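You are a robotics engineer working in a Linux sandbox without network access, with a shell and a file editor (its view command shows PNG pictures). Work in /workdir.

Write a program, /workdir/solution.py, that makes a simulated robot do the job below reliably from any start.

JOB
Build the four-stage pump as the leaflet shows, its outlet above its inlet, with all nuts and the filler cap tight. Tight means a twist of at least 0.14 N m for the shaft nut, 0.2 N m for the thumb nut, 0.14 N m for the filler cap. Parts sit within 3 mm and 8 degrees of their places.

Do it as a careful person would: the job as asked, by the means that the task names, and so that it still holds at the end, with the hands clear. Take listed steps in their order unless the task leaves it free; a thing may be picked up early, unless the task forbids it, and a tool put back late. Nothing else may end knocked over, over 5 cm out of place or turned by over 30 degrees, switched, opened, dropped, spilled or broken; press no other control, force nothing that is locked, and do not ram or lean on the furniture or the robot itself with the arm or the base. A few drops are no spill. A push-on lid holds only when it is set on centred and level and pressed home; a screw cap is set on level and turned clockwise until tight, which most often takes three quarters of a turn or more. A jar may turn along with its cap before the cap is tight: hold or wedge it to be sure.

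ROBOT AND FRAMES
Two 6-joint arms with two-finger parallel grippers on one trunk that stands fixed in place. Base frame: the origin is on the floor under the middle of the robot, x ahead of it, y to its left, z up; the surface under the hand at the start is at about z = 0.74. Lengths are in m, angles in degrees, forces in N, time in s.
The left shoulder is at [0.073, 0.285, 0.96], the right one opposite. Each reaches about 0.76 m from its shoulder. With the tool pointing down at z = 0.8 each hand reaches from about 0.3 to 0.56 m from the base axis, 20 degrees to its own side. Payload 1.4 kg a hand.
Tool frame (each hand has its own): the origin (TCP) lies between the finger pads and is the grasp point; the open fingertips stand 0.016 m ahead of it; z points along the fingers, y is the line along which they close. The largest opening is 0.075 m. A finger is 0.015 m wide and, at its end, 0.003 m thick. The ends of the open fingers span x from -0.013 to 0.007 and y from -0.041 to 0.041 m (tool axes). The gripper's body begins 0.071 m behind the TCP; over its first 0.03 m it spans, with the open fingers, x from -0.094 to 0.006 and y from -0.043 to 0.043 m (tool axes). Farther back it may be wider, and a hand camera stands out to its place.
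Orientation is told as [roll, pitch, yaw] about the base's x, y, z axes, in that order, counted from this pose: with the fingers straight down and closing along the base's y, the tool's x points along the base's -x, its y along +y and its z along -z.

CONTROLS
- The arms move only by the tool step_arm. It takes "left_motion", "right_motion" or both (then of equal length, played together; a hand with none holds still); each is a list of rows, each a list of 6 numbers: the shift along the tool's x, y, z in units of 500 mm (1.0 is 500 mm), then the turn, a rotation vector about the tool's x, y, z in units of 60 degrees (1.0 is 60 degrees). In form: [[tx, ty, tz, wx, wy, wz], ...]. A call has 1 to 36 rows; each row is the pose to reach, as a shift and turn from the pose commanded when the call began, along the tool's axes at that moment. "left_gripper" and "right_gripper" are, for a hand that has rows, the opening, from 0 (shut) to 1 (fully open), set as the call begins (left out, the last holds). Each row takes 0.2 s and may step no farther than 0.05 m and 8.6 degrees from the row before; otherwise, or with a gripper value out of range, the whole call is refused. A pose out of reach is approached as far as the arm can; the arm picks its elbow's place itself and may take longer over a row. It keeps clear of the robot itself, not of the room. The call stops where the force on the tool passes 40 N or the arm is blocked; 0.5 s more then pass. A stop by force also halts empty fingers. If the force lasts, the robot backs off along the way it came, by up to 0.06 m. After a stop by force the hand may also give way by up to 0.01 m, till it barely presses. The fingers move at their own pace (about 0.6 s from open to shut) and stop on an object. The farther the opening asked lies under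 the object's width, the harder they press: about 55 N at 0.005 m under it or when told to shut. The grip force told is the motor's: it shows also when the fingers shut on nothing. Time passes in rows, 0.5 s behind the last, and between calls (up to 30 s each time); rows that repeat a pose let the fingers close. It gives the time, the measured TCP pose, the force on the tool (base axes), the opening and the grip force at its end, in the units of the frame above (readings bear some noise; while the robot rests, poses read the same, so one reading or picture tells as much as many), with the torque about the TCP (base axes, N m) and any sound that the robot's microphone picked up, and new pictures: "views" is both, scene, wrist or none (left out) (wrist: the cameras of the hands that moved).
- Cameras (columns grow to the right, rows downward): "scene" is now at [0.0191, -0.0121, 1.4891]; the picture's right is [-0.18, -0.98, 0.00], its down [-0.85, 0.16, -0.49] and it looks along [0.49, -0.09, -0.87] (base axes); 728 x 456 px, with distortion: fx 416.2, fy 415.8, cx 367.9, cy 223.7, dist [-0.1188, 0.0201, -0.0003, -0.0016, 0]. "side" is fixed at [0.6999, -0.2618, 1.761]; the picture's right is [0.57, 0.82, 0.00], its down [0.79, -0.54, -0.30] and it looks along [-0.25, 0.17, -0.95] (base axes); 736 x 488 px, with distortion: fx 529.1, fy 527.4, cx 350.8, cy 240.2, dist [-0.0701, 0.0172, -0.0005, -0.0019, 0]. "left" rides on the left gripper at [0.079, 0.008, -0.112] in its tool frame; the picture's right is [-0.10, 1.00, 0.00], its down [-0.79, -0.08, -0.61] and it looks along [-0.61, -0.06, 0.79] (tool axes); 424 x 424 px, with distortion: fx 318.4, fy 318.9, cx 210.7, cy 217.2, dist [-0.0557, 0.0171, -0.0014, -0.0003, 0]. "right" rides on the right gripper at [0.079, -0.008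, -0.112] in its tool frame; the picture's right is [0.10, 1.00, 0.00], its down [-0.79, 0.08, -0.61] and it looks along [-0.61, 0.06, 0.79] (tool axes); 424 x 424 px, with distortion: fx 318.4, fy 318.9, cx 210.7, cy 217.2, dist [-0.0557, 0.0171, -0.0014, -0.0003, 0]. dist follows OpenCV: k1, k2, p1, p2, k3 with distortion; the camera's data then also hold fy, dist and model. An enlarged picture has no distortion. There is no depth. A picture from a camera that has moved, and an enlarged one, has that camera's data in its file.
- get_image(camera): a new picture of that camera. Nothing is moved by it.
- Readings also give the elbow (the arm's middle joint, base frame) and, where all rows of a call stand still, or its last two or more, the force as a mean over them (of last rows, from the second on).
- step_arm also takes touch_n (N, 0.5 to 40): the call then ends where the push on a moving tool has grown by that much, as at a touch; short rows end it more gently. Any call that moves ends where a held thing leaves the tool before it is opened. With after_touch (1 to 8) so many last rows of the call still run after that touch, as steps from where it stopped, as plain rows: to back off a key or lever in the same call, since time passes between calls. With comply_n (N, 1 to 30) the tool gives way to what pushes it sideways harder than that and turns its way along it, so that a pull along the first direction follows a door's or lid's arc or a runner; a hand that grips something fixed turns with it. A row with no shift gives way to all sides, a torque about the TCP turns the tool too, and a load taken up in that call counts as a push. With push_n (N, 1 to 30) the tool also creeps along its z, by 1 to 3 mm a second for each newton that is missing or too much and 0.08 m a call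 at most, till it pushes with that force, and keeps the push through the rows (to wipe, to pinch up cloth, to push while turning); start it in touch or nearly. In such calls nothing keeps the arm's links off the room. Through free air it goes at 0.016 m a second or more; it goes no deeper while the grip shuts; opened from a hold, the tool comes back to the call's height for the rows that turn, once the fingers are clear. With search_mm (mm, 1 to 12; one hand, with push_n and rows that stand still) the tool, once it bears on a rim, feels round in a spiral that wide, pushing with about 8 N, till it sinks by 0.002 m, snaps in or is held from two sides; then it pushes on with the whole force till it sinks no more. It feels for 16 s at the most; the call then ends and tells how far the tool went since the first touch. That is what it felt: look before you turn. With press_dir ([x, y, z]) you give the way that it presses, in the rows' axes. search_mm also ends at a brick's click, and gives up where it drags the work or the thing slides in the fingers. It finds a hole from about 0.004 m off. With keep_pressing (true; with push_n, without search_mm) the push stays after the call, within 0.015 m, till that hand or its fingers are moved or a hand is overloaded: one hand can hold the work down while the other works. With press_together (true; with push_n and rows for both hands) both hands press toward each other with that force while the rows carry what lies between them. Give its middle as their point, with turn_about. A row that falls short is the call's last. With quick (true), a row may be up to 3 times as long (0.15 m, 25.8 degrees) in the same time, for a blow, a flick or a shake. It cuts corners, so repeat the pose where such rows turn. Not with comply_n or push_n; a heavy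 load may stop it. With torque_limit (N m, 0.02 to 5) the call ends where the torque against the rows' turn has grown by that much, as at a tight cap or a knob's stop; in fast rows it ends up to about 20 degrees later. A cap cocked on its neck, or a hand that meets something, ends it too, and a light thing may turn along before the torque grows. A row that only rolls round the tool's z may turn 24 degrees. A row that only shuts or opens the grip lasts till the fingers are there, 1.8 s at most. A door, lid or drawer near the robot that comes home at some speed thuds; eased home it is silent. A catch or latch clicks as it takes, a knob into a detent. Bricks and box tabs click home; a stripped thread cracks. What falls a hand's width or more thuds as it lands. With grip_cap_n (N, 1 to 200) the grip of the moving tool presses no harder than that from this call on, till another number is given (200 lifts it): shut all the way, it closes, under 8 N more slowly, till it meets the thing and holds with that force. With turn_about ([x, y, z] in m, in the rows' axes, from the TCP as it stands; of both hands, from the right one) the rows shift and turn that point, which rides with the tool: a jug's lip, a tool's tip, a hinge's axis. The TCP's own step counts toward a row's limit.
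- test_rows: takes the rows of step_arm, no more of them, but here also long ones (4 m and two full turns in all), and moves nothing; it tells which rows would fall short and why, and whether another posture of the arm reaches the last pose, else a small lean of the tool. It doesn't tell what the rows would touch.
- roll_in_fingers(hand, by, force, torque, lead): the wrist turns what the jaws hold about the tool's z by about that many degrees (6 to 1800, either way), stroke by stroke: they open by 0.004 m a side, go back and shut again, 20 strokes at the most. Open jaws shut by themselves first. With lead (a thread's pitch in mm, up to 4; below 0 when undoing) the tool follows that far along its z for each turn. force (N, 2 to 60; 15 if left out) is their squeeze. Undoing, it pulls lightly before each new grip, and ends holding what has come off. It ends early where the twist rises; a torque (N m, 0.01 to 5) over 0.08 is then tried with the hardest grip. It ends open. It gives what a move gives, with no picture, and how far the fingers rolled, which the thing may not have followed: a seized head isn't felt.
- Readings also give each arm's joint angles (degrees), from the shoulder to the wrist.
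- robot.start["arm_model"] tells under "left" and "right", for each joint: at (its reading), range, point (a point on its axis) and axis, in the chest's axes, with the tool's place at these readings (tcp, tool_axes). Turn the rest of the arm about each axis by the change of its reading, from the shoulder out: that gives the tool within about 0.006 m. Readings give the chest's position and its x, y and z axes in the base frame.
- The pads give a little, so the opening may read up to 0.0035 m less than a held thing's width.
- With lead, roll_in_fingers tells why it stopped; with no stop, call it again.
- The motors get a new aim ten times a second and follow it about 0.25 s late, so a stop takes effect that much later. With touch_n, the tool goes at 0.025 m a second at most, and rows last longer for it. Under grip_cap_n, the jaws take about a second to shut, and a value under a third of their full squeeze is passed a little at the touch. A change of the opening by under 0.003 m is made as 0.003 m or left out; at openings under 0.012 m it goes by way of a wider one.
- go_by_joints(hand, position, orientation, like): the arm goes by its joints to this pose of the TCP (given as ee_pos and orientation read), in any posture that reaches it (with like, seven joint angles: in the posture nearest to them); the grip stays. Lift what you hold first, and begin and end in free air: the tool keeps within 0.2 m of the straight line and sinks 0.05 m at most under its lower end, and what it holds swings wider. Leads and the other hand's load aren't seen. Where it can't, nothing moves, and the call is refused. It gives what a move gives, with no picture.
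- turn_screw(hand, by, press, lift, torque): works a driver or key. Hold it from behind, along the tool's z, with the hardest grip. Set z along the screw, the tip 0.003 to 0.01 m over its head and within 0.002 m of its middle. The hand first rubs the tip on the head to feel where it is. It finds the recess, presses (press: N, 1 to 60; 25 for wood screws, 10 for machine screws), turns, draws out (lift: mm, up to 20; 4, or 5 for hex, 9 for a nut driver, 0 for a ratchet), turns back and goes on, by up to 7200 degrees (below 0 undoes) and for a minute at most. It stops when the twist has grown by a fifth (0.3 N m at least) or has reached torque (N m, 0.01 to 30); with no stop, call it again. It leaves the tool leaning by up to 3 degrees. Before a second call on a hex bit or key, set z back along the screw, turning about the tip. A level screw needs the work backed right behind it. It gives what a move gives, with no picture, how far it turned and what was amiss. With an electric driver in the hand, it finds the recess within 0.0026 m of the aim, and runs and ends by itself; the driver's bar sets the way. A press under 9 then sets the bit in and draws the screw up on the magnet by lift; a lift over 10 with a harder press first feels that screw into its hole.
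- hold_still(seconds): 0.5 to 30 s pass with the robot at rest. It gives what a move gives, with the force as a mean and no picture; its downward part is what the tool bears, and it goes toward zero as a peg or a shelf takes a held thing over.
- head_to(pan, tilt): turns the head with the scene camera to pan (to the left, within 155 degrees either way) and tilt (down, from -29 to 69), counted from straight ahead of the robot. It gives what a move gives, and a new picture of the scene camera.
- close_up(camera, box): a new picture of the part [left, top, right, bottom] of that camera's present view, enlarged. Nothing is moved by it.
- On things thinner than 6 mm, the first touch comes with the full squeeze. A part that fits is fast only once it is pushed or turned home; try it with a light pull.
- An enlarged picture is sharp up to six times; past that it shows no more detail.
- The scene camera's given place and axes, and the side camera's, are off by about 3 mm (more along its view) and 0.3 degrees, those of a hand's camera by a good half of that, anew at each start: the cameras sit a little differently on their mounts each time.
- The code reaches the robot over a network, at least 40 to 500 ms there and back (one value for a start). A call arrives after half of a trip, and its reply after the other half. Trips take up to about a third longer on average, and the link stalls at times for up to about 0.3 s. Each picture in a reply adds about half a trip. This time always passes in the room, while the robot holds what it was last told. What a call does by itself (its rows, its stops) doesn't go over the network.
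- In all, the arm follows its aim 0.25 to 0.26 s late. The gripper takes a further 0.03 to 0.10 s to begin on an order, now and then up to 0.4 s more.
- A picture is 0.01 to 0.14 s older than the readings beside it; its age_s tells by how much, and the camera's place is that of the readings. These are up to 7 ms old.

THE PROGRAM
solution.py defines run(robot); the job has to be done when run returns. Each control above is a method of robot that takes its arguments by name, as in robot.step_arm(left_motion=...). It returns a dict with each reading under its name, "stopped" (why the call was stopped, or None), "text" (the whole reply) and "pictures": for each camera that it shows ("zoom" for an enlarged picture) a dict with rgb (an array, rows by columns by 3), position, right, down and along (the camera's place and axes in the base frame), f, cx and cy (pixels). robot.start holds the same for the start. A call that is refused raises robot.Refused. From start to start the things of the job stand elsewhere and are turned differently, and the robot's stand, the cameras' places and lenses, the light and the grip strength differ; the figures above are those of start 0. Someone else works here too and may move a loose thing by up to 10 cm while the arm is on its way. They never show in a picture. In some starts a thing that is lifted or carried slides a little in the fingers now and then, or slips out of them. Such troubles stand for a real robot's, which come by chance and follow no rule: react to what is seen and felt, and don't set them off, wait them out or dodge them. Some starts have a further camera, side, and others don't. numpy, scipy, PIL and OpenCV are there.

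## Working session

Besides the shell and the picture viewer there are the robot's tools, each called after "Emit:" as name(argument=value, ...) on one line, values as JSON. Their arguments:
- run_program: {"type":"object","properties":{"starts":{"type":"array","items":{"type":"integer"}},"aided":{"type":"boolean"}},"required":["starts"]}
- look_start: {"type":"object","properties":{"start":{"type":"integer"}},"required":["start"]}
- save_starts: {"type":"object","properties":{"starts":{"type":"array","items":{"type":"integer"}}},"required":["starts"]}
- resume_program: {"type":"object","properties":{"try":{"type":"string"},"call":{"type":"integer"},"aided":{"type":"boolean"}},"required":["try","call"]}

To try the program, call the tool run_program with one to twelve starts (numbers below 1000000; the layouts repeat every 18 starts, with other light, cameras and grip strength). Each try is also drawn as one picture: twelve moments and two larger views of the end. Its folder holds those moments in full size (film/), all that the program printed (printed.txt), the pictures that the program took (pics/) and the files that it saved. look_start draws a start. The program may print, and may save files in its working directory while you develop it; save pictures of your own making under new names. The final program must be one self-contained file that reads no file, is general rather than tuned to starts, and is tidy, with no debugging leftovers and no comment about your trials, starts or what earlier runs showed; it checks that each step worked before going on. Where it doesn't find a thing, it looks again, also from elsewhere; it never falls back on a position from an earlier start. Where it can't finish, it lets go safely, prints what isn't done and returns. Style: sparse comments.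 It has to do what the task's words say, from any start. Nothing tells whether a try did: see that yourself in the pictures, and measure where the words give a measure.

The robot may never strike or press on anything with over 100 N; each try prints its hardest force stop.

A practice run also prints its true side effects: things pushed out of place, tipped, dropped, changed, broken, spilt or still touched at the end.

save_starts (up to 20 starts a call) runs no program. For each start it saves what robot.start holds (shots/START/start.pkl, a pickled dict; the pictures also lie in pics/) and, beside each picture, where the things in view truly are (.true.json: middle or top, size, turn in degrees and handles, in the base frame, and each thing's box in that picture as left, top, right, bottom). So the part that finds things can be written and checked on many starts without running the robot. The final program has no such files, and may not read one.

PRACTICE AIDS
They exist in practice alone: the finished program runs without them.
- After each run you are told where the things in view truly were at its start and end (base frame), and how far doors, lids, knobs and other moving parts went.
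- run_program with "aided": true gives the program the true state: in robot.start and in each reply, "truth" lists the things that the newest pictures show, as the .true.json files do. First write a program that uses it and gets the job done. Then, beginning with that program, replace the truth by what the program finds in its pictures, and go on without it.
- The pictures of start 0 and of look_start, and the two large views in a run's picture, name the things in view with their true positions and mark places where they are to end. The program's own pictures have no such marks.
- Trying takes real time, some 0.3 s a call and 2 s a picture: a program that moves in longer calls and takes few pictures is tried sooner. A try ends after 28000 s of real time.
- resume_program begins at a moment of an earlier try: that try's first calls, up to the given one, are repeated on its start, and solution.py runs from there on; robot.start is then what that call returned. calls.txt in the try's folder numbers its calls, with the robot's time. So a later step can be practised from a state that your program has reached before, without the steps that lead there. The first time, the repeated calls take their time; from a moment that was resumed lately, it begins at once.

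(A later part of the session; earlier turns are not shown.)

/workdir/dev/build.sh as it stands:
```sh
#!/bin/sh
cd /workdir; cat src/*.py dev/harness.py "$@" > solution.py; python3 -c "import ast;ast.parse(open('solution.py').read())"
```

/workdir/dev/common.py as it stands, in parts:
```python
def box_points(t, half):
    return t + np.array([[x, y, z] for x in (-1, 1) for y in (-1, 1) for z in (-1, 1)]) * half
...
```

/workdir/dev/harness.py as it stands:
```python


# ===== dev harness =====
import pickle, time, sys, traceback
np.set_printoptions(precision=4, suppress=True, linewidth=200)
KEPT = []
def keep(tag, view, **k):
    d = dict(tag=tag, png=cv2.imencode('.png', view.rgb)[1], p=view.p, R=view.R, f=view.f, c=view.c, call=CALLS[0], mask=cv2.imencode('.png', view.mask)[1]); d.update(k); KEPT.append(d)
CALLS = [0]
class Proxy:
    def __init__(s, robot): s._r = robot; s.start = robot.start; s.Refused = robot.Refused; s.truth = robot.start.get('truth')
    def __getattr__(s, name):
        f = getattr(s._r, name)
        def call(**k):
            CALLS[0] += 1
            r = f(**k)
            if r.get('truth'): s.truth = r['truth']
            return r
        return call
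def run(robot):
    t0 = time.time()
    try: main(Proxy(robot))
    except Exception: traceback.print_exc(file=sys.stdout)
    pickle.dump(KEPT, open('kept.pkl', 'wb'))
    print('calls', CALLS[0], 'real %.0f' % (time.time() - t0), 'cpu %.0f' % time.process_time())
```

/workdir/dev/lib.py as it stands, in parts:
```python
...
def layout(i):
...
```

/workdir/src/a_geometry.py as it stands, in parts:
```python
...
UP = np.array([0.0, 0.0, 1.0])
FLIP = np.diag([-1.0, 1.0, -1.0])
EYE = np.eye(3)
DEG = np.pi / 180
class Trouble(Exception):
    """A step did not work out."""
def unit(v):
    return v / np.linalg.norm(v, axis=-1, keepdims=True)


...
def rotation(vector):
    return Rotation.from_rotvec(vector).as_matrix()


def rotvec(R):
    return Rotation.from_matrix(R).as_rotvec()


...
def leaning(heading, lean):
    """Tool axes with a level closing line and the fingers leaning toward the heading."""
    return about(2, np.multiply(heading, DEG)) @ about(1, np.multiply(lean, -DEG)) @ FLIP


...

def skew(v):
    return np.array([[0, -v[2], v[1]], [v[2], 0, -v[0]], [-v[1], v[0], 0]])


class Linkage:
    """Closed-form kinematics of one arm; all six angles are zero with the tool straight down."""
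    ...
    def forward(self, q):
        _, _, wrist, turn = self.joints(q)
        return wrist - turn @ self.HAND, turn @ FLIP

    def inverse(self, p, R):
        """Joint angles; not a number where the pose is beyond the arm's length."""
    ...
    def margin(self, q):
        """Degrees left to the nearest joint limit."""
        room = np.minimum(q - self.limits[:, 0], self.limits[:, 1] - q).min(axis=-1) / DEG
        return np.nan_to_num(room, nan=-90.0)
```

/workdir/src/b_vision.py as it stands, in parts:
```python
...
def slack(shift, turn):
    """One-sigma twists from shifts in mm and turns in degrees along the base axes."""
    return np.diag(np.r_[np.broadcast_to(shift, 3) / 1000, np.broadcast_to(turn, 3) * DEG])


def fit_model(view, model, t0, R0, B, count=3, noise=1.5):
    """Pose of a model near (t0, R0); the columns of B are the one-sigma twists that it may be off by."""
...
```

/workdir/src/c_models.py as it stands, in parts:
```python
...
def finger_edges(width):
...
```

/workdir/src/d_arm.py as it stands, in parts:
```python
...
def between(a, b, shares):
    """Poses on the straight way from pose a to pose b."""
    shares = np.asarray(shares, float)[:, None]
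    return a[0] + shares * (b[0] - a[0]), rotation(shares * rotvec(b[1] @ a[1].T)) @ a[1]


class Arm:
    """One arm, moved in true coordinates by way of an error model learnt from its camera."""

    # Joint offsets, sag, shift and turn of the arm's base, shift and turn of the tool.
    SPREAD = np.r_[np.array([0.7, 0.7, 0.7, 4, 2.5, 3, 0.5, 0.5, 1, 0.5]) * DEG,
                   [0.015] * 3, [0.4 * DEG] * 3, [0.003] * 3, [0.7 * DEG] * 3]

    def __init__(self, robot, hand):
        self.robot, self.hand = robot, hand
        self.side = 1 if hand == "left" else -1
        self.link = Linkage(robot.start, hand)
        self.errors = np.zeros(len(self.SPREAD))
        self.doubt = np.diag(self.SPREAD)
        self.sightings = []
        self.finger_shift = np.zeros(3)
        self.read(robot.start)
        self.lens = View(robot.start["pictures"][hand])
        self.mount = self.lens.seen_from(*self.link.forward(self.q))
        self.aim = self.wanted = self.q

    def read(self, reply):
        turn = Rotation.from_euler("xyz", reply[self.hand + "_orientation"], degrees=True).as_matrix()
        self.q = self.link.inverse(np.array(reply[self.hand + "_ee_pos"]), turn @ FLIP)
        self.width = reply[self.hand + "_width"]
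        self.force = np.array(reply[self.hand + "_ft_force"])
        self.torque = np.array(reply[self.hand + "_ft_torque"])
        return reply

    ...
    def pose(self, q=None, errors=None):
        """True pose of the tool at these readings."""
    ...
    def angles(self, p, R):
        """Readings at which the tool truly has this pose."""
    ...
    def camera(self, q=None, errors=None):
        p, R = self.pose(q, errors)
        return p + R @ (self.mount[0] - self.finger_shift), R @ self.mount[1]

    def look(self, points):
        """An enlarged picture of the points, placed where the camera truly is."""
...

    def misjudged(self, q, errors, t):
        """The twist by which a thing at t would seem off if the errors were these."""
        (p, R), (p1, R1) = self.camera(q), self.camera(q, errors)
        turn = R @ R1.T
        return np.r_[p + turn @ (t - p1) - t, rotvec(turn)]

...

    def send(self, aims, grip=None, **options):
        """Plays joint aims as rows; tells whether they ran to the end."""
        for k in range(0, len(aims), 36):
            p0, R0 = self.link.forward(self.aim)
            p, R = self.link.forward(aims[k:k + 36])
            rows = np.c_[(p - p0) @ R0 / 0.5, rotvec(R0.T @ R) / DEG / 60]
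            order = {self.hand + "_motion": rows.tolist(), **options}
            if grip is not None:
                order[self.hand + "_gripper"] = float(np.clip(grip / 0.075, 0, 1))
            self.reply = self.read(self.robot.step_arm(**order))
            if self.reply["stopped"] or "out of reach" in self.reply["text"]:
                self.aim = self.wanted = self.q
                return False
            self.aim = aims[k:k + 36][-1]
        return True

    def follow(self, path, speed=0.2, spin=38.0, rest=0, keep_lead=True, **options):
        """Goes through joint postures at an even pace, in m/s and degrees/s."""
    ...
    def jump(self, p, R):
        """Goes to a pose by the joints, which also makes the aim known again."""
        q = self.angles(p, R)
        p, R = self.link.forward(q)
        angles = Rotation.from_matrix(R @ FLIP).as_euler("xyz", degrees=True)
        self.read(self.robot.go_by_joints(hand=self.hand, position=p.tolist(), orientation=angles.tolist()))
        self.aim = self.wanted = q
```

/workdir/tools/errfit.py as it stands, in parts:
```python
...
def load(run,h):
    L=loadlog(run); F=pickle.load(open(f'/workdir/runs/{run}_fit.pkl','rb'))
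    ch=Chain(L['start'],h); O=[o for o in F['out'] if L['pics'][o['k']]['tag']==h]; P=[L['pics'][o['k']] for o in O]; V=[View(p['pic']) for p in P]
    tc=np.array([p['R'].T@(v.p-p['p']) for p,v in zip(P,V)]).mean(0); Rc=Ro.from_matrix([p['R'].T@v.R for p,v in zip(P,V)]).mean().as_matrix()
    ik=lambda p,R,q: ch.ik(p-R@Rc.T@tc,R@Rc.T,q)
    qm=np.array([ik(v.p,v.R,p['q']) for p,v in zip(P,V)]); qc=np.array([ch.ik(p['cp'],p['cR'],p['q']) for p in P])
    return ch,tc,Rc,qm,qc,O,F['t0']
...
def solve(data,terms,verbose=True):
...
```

```bash
cd /workdir; cat > /tmp/main.py <<'E'
def main(robot):
    a = Arm(robot, 'left')
    a.jump(np.array([0.22, 0.47 * a.side, 0.98]), leaning(30 * a.side, 20))
    rng = np.random.default_rng(1); L = []
    log = lambda tag: L.append((a.hand, a.aim, a.q, a.force, a.torque, tag, a.reply['clock']))
    q0 = a.angles(np.array([.5, .36 * a.side, .93]), leaning(20 * a.side, 40)); a.follow([q0], keep_lead=False); log('big')
    for k in range(9):
        n = (1, 3, 8)[k % 3]
        d = rng.normal(size=6) * DEG * .6
        a.send(a.aim + np.linspace(0, 1, n + 1)[1:, None] * d); log('move%d' % n)
        for j in range(2): a.reply = a.read(robot.hold_still(seconds=.5)); log('hold')
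        for j in range(2): a.send(np.array([a.aim] * 1)); log('rest')
    pickle.dump(L, open('log.pkl', 'wb'))
E
dev/build.sh dev/common.py /tmp/main.py
```

```text
(no output)
```

Emit:
run_program(starts=[0])

```text
start 0: the program ran to its end; ended at 51 s after 47 calls; force stops 0; side effects: none; picture: runs/012_start0/film.png
truly, at the start (base frame, m): shaft seal middle [0.38, -0.219, 0.749], turned -79.0 degrees; impeller middle [0.674, -0.286, 0.746], turned -144.0 degrees; shaft sleeve middle [0.39, -0.271, 0.75], turned -79.0 degrees; diffuser middle [0.345, -0.001, 0.754], turned -63.0 degrees; impeller middle [0.548, -0.261, 0.746], turned 38.0 degrees; shaft sleeve middle [0.401, -0.323, 0.75], turned -79.0 degrees; diffuser middle [0.521, 0.19, 0.754], turned 155.0 degrees; impeller middle [0.608, -0.175, 0.746], turned 96.0 degrees; shaft sleeve middle [0.411, -0.375, 0.75], turned -79.0 degrees; diffuser middle [0.513, 0.092, 0.754], turned -82.0 degrees; impeller middle [0.589, -0.388, 0.746], turned 178.0 degrees; diffuser middle [0.639, 0.125, 0.754], turned 162.0 degrees; outlet head middle [0.349, 0.17, 0.76], turned -122.0 degrees; rod collar middle [0.326, -0.23, 0.748], turned -79.0 degrees; rod collar middle [0.336, -0.282, 0.748], turned -79.0 degrees; shaft nut middle [0.422, -0.427, 0.751], turned -79.0 degrees
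truly, at the end (base frame, m): shaft seal middle [0.38, -0.219, 0.749], turned -79.0 degrees; impeller middle [0.674, -0.286, 0.746], turned -144.0 degrees; shaft sleeve middle [0.39, -0.271, 0.75], turned -79.0 degrees; diffuser middle [0.345, -0.001, 0.754], turned -63.0 degrees; impeller middle [0.548, -0.261, 0.746], turned 38.0 degrees; shaft sleeve middle [0.401, -0.323, 0.75], turned -79.0 degrees; diffuser middle [0.521, 0.19, 0.754], turned 155.0 degrees; impeller middle [0.608, -0.175, 0.746], turned 96.0 degrees; shaft sleeve middle [0.411, -0.375, 0.75], turned -79.0 degrees; diffuser middle [0.513, 0.092, 0.754], turned -82.0 degrees; impeller middle [0.589, -0.388, 0.746], turned 178.0 degrees; diffuser middle [0.639, 0.125, 0.754], turned 162.0 degrees; outlet head middle [0.349, 0.17, 0.76], turned -122.0 degrees; rod collar middle [0.326, -0.23, 0.748], turned -79.0 degrees; rod collar middle [0.336, -0.282, 0.748], turned -79.0 degrees; shaft nut middle [0.422, -0.427, 0.751], turned -79.0 degrees
calls 47 real 15 cpu 0
```

```bash
cd /workdir; cat > /tmp/f.py <<'E'
exec(open('/workdir/dev/lib.py').read())
np.set_printoptions(precision=2,floatmode='fixed',sign=' ')
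s=pickle.load(open(sorted(glob.glob('runs/*/log.pkl'))[-1],'rb'))
link=Linkage(layout(0)[0],'left')
for a,b in zip(s[:-1],s[1:]): print('%-6s'%b[5],'%.1f'%(b[6]-a[6]),(b[1]-a[1])/DEG if 'move' in b[5] else '',(b[2]-a[2])/DEG,(b[1]-b[2])/DEG, (link.forward(b[2])[0]-link.forward(b[1])[0])*1e3)
E
python3 /tmp/f.py
```

```text
move1  0.8 [ 0.21  0.49  0.20 -0.78  0.54  0.27] [ 0.08  0.63  0.02 -0.50  0.22  0.20] [ 0.04  0.32  0.28 -0.94  0.36  0.20] [-1.71 -1.41  2.15]
hold   1.0  [-0.00  0.11 -0.12  0.09 -0.08 -0.06] [ 0.05  0.21  0.40 -1.03  0.44  0.26] [-1.51 -1.61  1.85]
hold   1.1  [ 0.00  0.00  0.00  0.00  0.00  0.00] [ 0.05  0.21  0.40 -1.03  0.44  0.26] [-1.51 -1.61  1.85]
rest   0.8  [-0.01 -0.07  0.11 -0.14  0.03 -0.01] [ 0.06  0.28  0.29 -0.89  0.42  0.27] [-1.51 -1.61  1.95]
rest   0.8  [-0.00  0.02 -0.03  0.01  0.00  0.00] [ 0.06  0.26  0.31 -0.90  0.42  0.27] [-1.41 -1.61  1.95]
move3  1.2 [-0.32  0.35  0.22  0.18  0.02  0.33] [-0.18  0.18  0.33 -0.46  0.24  0.30] [-0.09  0.43  0.20 -0.26  0.20  0.30] [ 0.23  0.34  3.85]
hold   1.0  [ 0.09 -0.04  0.05 -0.05 -0.15 -0.07] [-0.18  0.47  0.15 -0.21  0.35  0.37] [ 0.13  0.64  3.85]
hold   1.1  [ 0.00  0.00  0.00  0.00  0.00  0.00] [-0.18  0.47  0.15 -0.21  0.35  0.37] [ 0.13  0.64  3.85]
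rest   0.8  [ 0.00  0.00  0.00  0.00  0.00  0.00] [-0.18  0.47  0.15 -0.21  0.35  0.37] [ 0.13  0.64  3.85]
rest   0.8  [-0.04  0.03 -0.01  0.01  0.12  0.04] [-0.13  0.44  0.16 -0.22  0.23  0.34] [ 0.13  0.64  3.75]
move8  2.2 [-0.44 -0.10 -0.29  0.36  0.02 -0.18] [-0.45  0.14  0.02  0.18  0.16  0.32] [-0.13  0.20 -0.15 -0.05  0.09 -0.16] [-0.86  0.52  0.45]
hold   1.1  [ 0.00  0.00  0.00  0.00  0.00  0.00] [-0.13  0.20 -0.15 -0.05  0.09 -0.16] [-0.86  0.52  0.45]
hold   1.0  [-0.02 -0.00  0.00  0.00  0.01  0.01] [-0.11  0.21 -0.15 -0.05  0.09 -0.18] [-0.86  0.42  0.45]
rest   0.8  [ 0.00  0.00  0.00  0.00  0.00  0.00] [-0.11  0.21 -0.15 -0.05  0.09 -0.18] [-0.86  0.42  0.45]
rest   0.8  [ 0.00  0.00  0.00  0.00  0.00  0.00] [-0.11  0.21 -0.15 -0.05  0.09 -0.18] [-0.86  0.42  0.45]
move1  0.8 [-0.47 -0.15  0.00 -0.17  0.78  0.60] [-0.35 -0.12 -0.03 -0.04  0.58  0.24] [-0.23  0.17 -0.12 -0.18  0.29  0.19] [-1.31  0.99  0.08]
hold   1.1  [-0.14  0.10 -0.08 -0.13 -0.02  0.17] [-0.09  0.07 -0.04 -0.05  0.31  0.02] [-0.31 -0.21  0.08]
hold   1.1  [ 0.00  0.00  0.00  0.00  0.00  0.00] [-0.09  0.07 -0.04 -0.05  0.31  0.02] [-0.31 -0.21  0.08]
rest   0.8  [ 0.00  0.00  0.00  0.00  0.00  0.00] [-0.09  0.07 -0.04 -0.05  0.31  0.02] [-0.31 -0.21  0.08]
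rest   0.8  [ 0.00  0.01  0.02 -0.02  0.00  0.00] [-0.09  0.07 -0.06 -0.02  0.31  0.02] [-0.31 -0.21 -0.02]
move3  1.1 [-1.63 -1.13 -0.10 -0.25  0.13  0.13] [-1.67 -0.54 -0.16 -0.19  0.64  0.35] [-0.05 -0.53 -0.00 -0.08 -0.20 -0.20] [-0.63  0.77 -4.05]
hold   1.1  [-0.19 -0.08  0.08 -0.08  0.08  0.05] [ 0.14 -0.45 -0.08 -0.00 -0.28 -0.25] [-0.53 -0.53 -3.75]
hold   1.1  [ 0.00 -0.01 -0.02  0.02  0.00  0.00] [ 0.14 -0.44 -0.06 -0.02 -0.28 -0.25] [-0.53 -0.53 -3.65]
rest   0.8  [ 0.00  0.00  0.00  0.00  0.00  0.00] [ 0.14 -0.44 -0.06 -0.02 -0.28 -0.25] [-0.53 -0.53 -3.65]
rest   0.7  [-0.02 -0.00  0.00  0.00  0.01  0.01] [ 0.16 -0.44 -0.06 -0.03 -0.29 -0.26] [-0.53 -0.63 -3.65]
move8  2.2 [ 1.27 -0.67 -0.23  1.23  0.39  0.40] [ 1.34 -0.81 -0.24  1.13 -0.08  0.06] [ 0.09 -0.30 -0.05  0.07  0.18  0.07] [ 0.04 -1.18 -2.46]
hold   1.1  [ 0.00  0.01  0.02 -0.02  0.00  0.00] [ 0.09 -0.31 -0.07  0.09  0.18  0.07] [ 0.04 -1.18 -2.56]
hold   1.1  [ 0.00 -0.01 -0.02  0.02  0.00  0.00] [ 0.09 -0.30 -0.05  0.07  0.18  0.07] [ 0.04 -1.18 -2.46]
rest   0.8  [ 0.00  0.00  0.00  0.00  0.00  0.00] [ 0.09 -0.30 -0.05  0.07  0.18  0.07] [ 0.04 -1.18 -2.46]
rest   0.8  [ 0.00  0.00  0.00  0.00  0.00  0.00] [ 0.09 -0.30 -0.05  0.07  0.18  0.07] [ 0.04 -1.18 -2.46]
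move1  0.8 [-0.31 -0.99  0.10  0.07 -0.74 -0.41] [-0.13 -1.21  0.15  0.01 -0.47 -0.18] [-0.09 -0.08 -0.10  0.12 -0.09 -0.16] [-0.14  0.83 -0.96]
hold   1.0  [-0.06  0.04 -0.01 -0.02  0.07 -0.03] [-0.03 -0.12 -0.09  0.14 -0.16 -0.13] [-0.04  0.63 -1.16]
hold   1.1  [-0.01 -0.02  0.03 -0.00  0.01  0.01] [-0.02 -0.10 -0.12  0.14 -0.17 -0.14] [-0.14  0.53 -1.16]
rest   0.8  [ 0.00 -0.01 -0.02  0.02  0.00  0.00] [-0.02 -0.09 -0.10  0.12 -0.17 -0.14] [-0.14  0.53 -1.06]
rest   0.8  [ 0.04 -0.02  0.03 -0.04 -0.13 -0.04] [-0.06 -0.07 -0.14  0.16 -0.04 -0.10] [-0.14  0.53 -1.06]
move3  1.2 [-0.04 -0.57 -0.06  0.06  0.02 -0.30] [-0.14 -0.38 -0.19  0.51  0.18 -0.28] [ 0.03 -0.25 -0.01 -0.29 -0.19 -0.12] [-1.17  0.17 -2.50]
hold   1.1  [ 0.02  0.01  0.02 -0.02 -0.01 -0.01] [ 0.01 -0.26 -0.02 -0.27 -0.18 -0.11] [-1.17  0.27 -2.60]
hold   1.0  [-0.00  0.02 -0.03  0.00  0.00  0.00] [ 0.02 -0.28  0.00 -0.27 -0.19 -0.11] [-1.07  0.27 -2.60]
rest   0.8  [ 0.00 -0.01 -0.02  0.02  0.00  0.00] [ 0.02 -0.28  0.02 -0.30 -0.19 -0.11] [-1.07  0.27 -2.50]
rest   0.8  [ 0.00  0.00  0.00  0.00  0.00  0.00] [ 0.02 -0.28  0.02 -0.30 -0.19 -0.11] [-1.07  0.27 -2.50]
move8  2.2 [ 0.36  0.53  0.19 -0.49  0.44 -0.30] [ 0.31 -0.03  0.41 -0.87  0.16 -0.25] [ 0.06  0.29 -0.20  0.08  0.09 -0.17] [-0.44 -0.90  0.99]
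hold   1.1  [-0.04  0.01  0.01  0.01  0.13  0.04] [ 0.10  0.28 -0.21  0.07 -0.04 -0.20] [-0.54 -0.90  0.89]
hold   1.0  [ 0.03  0.07 -0.11  0.14 -0.04 -0.00] [ 0.08  0.21 -0.10 -0.07  0.00 -0.20] [-0.54 -0.80  0.79]
rest   0.8  [ 0.00  0.00  0.00  0.00  0.00  0.00] [ 0.08  0.21 -0.10 -0.07  0.00 -0.20] [-0.54 -0.80  0.79]
rest   0.8  [ 0.00  0.00  0.00  0.00  0.00  0.00] [ 0.08  0.21 -0.10 -0.07  0.00 -0.20] [-0.54 -0.80  0.79]
```

```bash
cd /workdir; python3 - <<'E'
import re
s=open('src/d_arm.py').read()
a=s.index('    def send(self'); 
s=s[:a]+'''    def nearest(self, p, R):
        """The posture at this place with the least extra lean."""
        tilts = rotation(np.outer(np.arange(0, 41, 2) * -DEG, np.cross(UP, unit((p - self.link.base) * [1, 1, 0]))))
        q = self.angles(p, tilts @ R)
        margins = self.link.margin(q)
        return q[np.argmax(margins.clip(max=2))]

    def send(self, aims, grip=None, **options):
        """Plays joint aims as rows; tells whether they ran to the end."""
        for k in range(0, len(aims), 36):
            p0, R0 = self.link.forward(self.aim)
            p, R = self.link.forward(aims[k:k + 36])
            rows = np.c_[(p - p0) @ R0 / 0.5, rotvec(R0.T @ R) / DEG / 60]
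            order = {self.hand + "_motion": rows.tolist(), **options}
            if grip is not None:
                order[self.hand + "_gripper"] = float(np.clip(grip / 0.075, 0, 1))
            self.reply = self.read(self.robot.step_arm(**order))
            if self.reply["stopped"] or "out of reach" in self.reply["text"]:
                self.aim = self.q
                return False
            self.aim = aims[k:k + 36][-1]
        return True

    def with_lead(self, way, keep):
        """Aims that lead each joint by as much as its friction holds it back."""
        lead = np.clip(self.aim - way[0], -keep * self.STICTION, keep * self.STICTION)
        aims = way + np.linspace(1, 0, len(way))[:, None] * (self.aim - way[0] - lead)
        aims[0] += lead
        for k, step in enumerate(np.diff(way, axis=0), 1):
            full = np.sign(step) * np.maximum(self.STICTION, np.sign(step) * lead)
            lead = lead + np.clip(full - lead, -10 * np.abs(step), 10 * np.abs(step))
            aims[k] += lead
        return np.clip(aims, self.link.limits[:, 0] + 0.005, self.link.limits[:, 1] - 0.005)

    def follow(self, path, speed=0.2, spin=38.0, keep=1.0, **options):
        """Goes through joint postures, in m/s and degrees/s, easing into the last."""
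        way = np.vstack([self.q, path])
        if np.isnan(way).any():
            raise Trouble("a pose is out of reach")
        way = self.with_lead(resampled(way, np.linspace(0, len(way) - 1, 12 * len(way))), keep)
        p, R = self.link.forward(way)
        turns = np.linalg.norm(rotvec(R[:-1].transpose(0, 2, 1) @ R[1:]), axis=1) / DEG
        rows = np.r_[0, np.cumsum(np.maximum(np.linalg.norm(np.diff(p, axis=0), axis=1) / speed, turns / spin))] / 0.2
        paces = np.r_[np.ones(int(rows[-1]) + 1), 0.4, 0.1]
        marks = np.interp(np.cumsum(paces) / paces.sum() * rows[-1], rows, np.arange(len(rows)))
        return self.send(resampled(way, marks), **options)

    def straight(self, p, R=None, **options):
        start = self.pose()
        goal = p, start[1] if R is None else R
        return self.follow(self.angles(*between(start, goal, np.linspace(0, 1, 7)[1:])), **options)

    def settle(self, p, R, within=0.0005, tries=5):
        """Nudges the tool to a pose, with the first three joints alone once its turn is right."""
        for _ in range(tries):
            here, axes = self.pose()
            if np.linalg.norm(rotvec(axes @ R.T)) > 0.9 * DEG:
                goal = self.angles(p, R)
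            elif np.linalg.norm((here - p) * [1, 1, 0.6]) > within:
                J = (self.pose(self.q + 1e-3 * np.eye(6)[:3])[0] - here).T / 1e-3
                goal = self.q + np.r_[np.linalg.solve(J.T @ J + 1e-4 * EYE, J.T @ (p - here)), 0, 0, 0]
            else:
                break
            self.follow(goal, speed=0.03, keep=4.0)
        return np.linalg.norm(self.pose()[0] - p)

    def grip(self, width, **options):
        self.send(self.aim[None], grip=width, **options)
        return self.width

    def jump(self, q):
        """Goes to a posture by the joints, which also makes the aim known again."""
        p, R = self.link.forward(q)
        angles = Rotation.from_matrix(R @ FLIP).as_euler("xyz", degrees=True)
        self.read(self.robot.go_by_joints(hand=self.hand, position=p.tolist(), orientation=angles.tolist()))
        self.aim = q
'''
s=s.replace('''class Arm:''','''def resampled(way, marks):
    return np.array([np.interp(marks, np.arange(len(way)), joint) for joint in way.T]).T


class Arm:''')
s=s.replace('''[0.003] * 3, [0.7 * DEG] * 3]
''','''[0.003] * 3, [0.7 * DEG] * 3]
    STICTION = np.array([0.12, 0.33, 0.22, 0.2, 0.25, 0.22]) * DEG
''')
s=s.replace("self.aim = self.wanted = self.q\n\n    def read","self.aim = self.q\n        self.home = self.link.inverse(np.array([0.22, 0.47 * self.side, 0.98]), leaning(30 * self.side, 20))\n        self.held = None\n\n    def read")
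s=s.replace('''    def misjudged(''','''    def find_fingers(self):
        """Measures where the open fingers lie before the camera."""
        p, R = self.pose()
        view = self.look(p + box_points([-0.005, 0, 0], [0.005, 0.047, 0.016]) @ R.T)
        view.mask[:] = 0
        p, R = self.pose()
        fit = fit_model(view, finger_edges(self.width), p, R, slack(2, 0.17))
        if fit.score > 0.55:
            self.finger_shift = self.finger_shift + (fit.t - p) @ R
        return fit.score > 0.55

    def misjudged(''')
open('src/d_arm.py','w').write(s)
s=open('src/a_geometry.py').read()
s=s.replace('''def skew(v):
    return np.array([[0, -v[2], v[1]], [v[2], 0, -v[0]], [-v[1], v[0], 0]])
''','''def box_points(middle, half):
    return middle + np.array([[x, y, z] for x in (-1, 1) for y in (-1, 1) for z in (-1, 1)]) * half


def upright(R):
    """The least turn that stands these axes upright."""
    return rotation(np.cross(R[:, 2], UP))
''')
open('src/a_geometry.py','w').write(s)
E
grep -n skew src/*.py dev/*.py; grep -n "fingers" -r /tmp/*.py | head -5
```

```text
/tmp/v.py:5:for tag in ('calib','near','tip','fingers','seal','impeller','diffuser','outlet head','shaft seal','thumb nut','cap'):
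```

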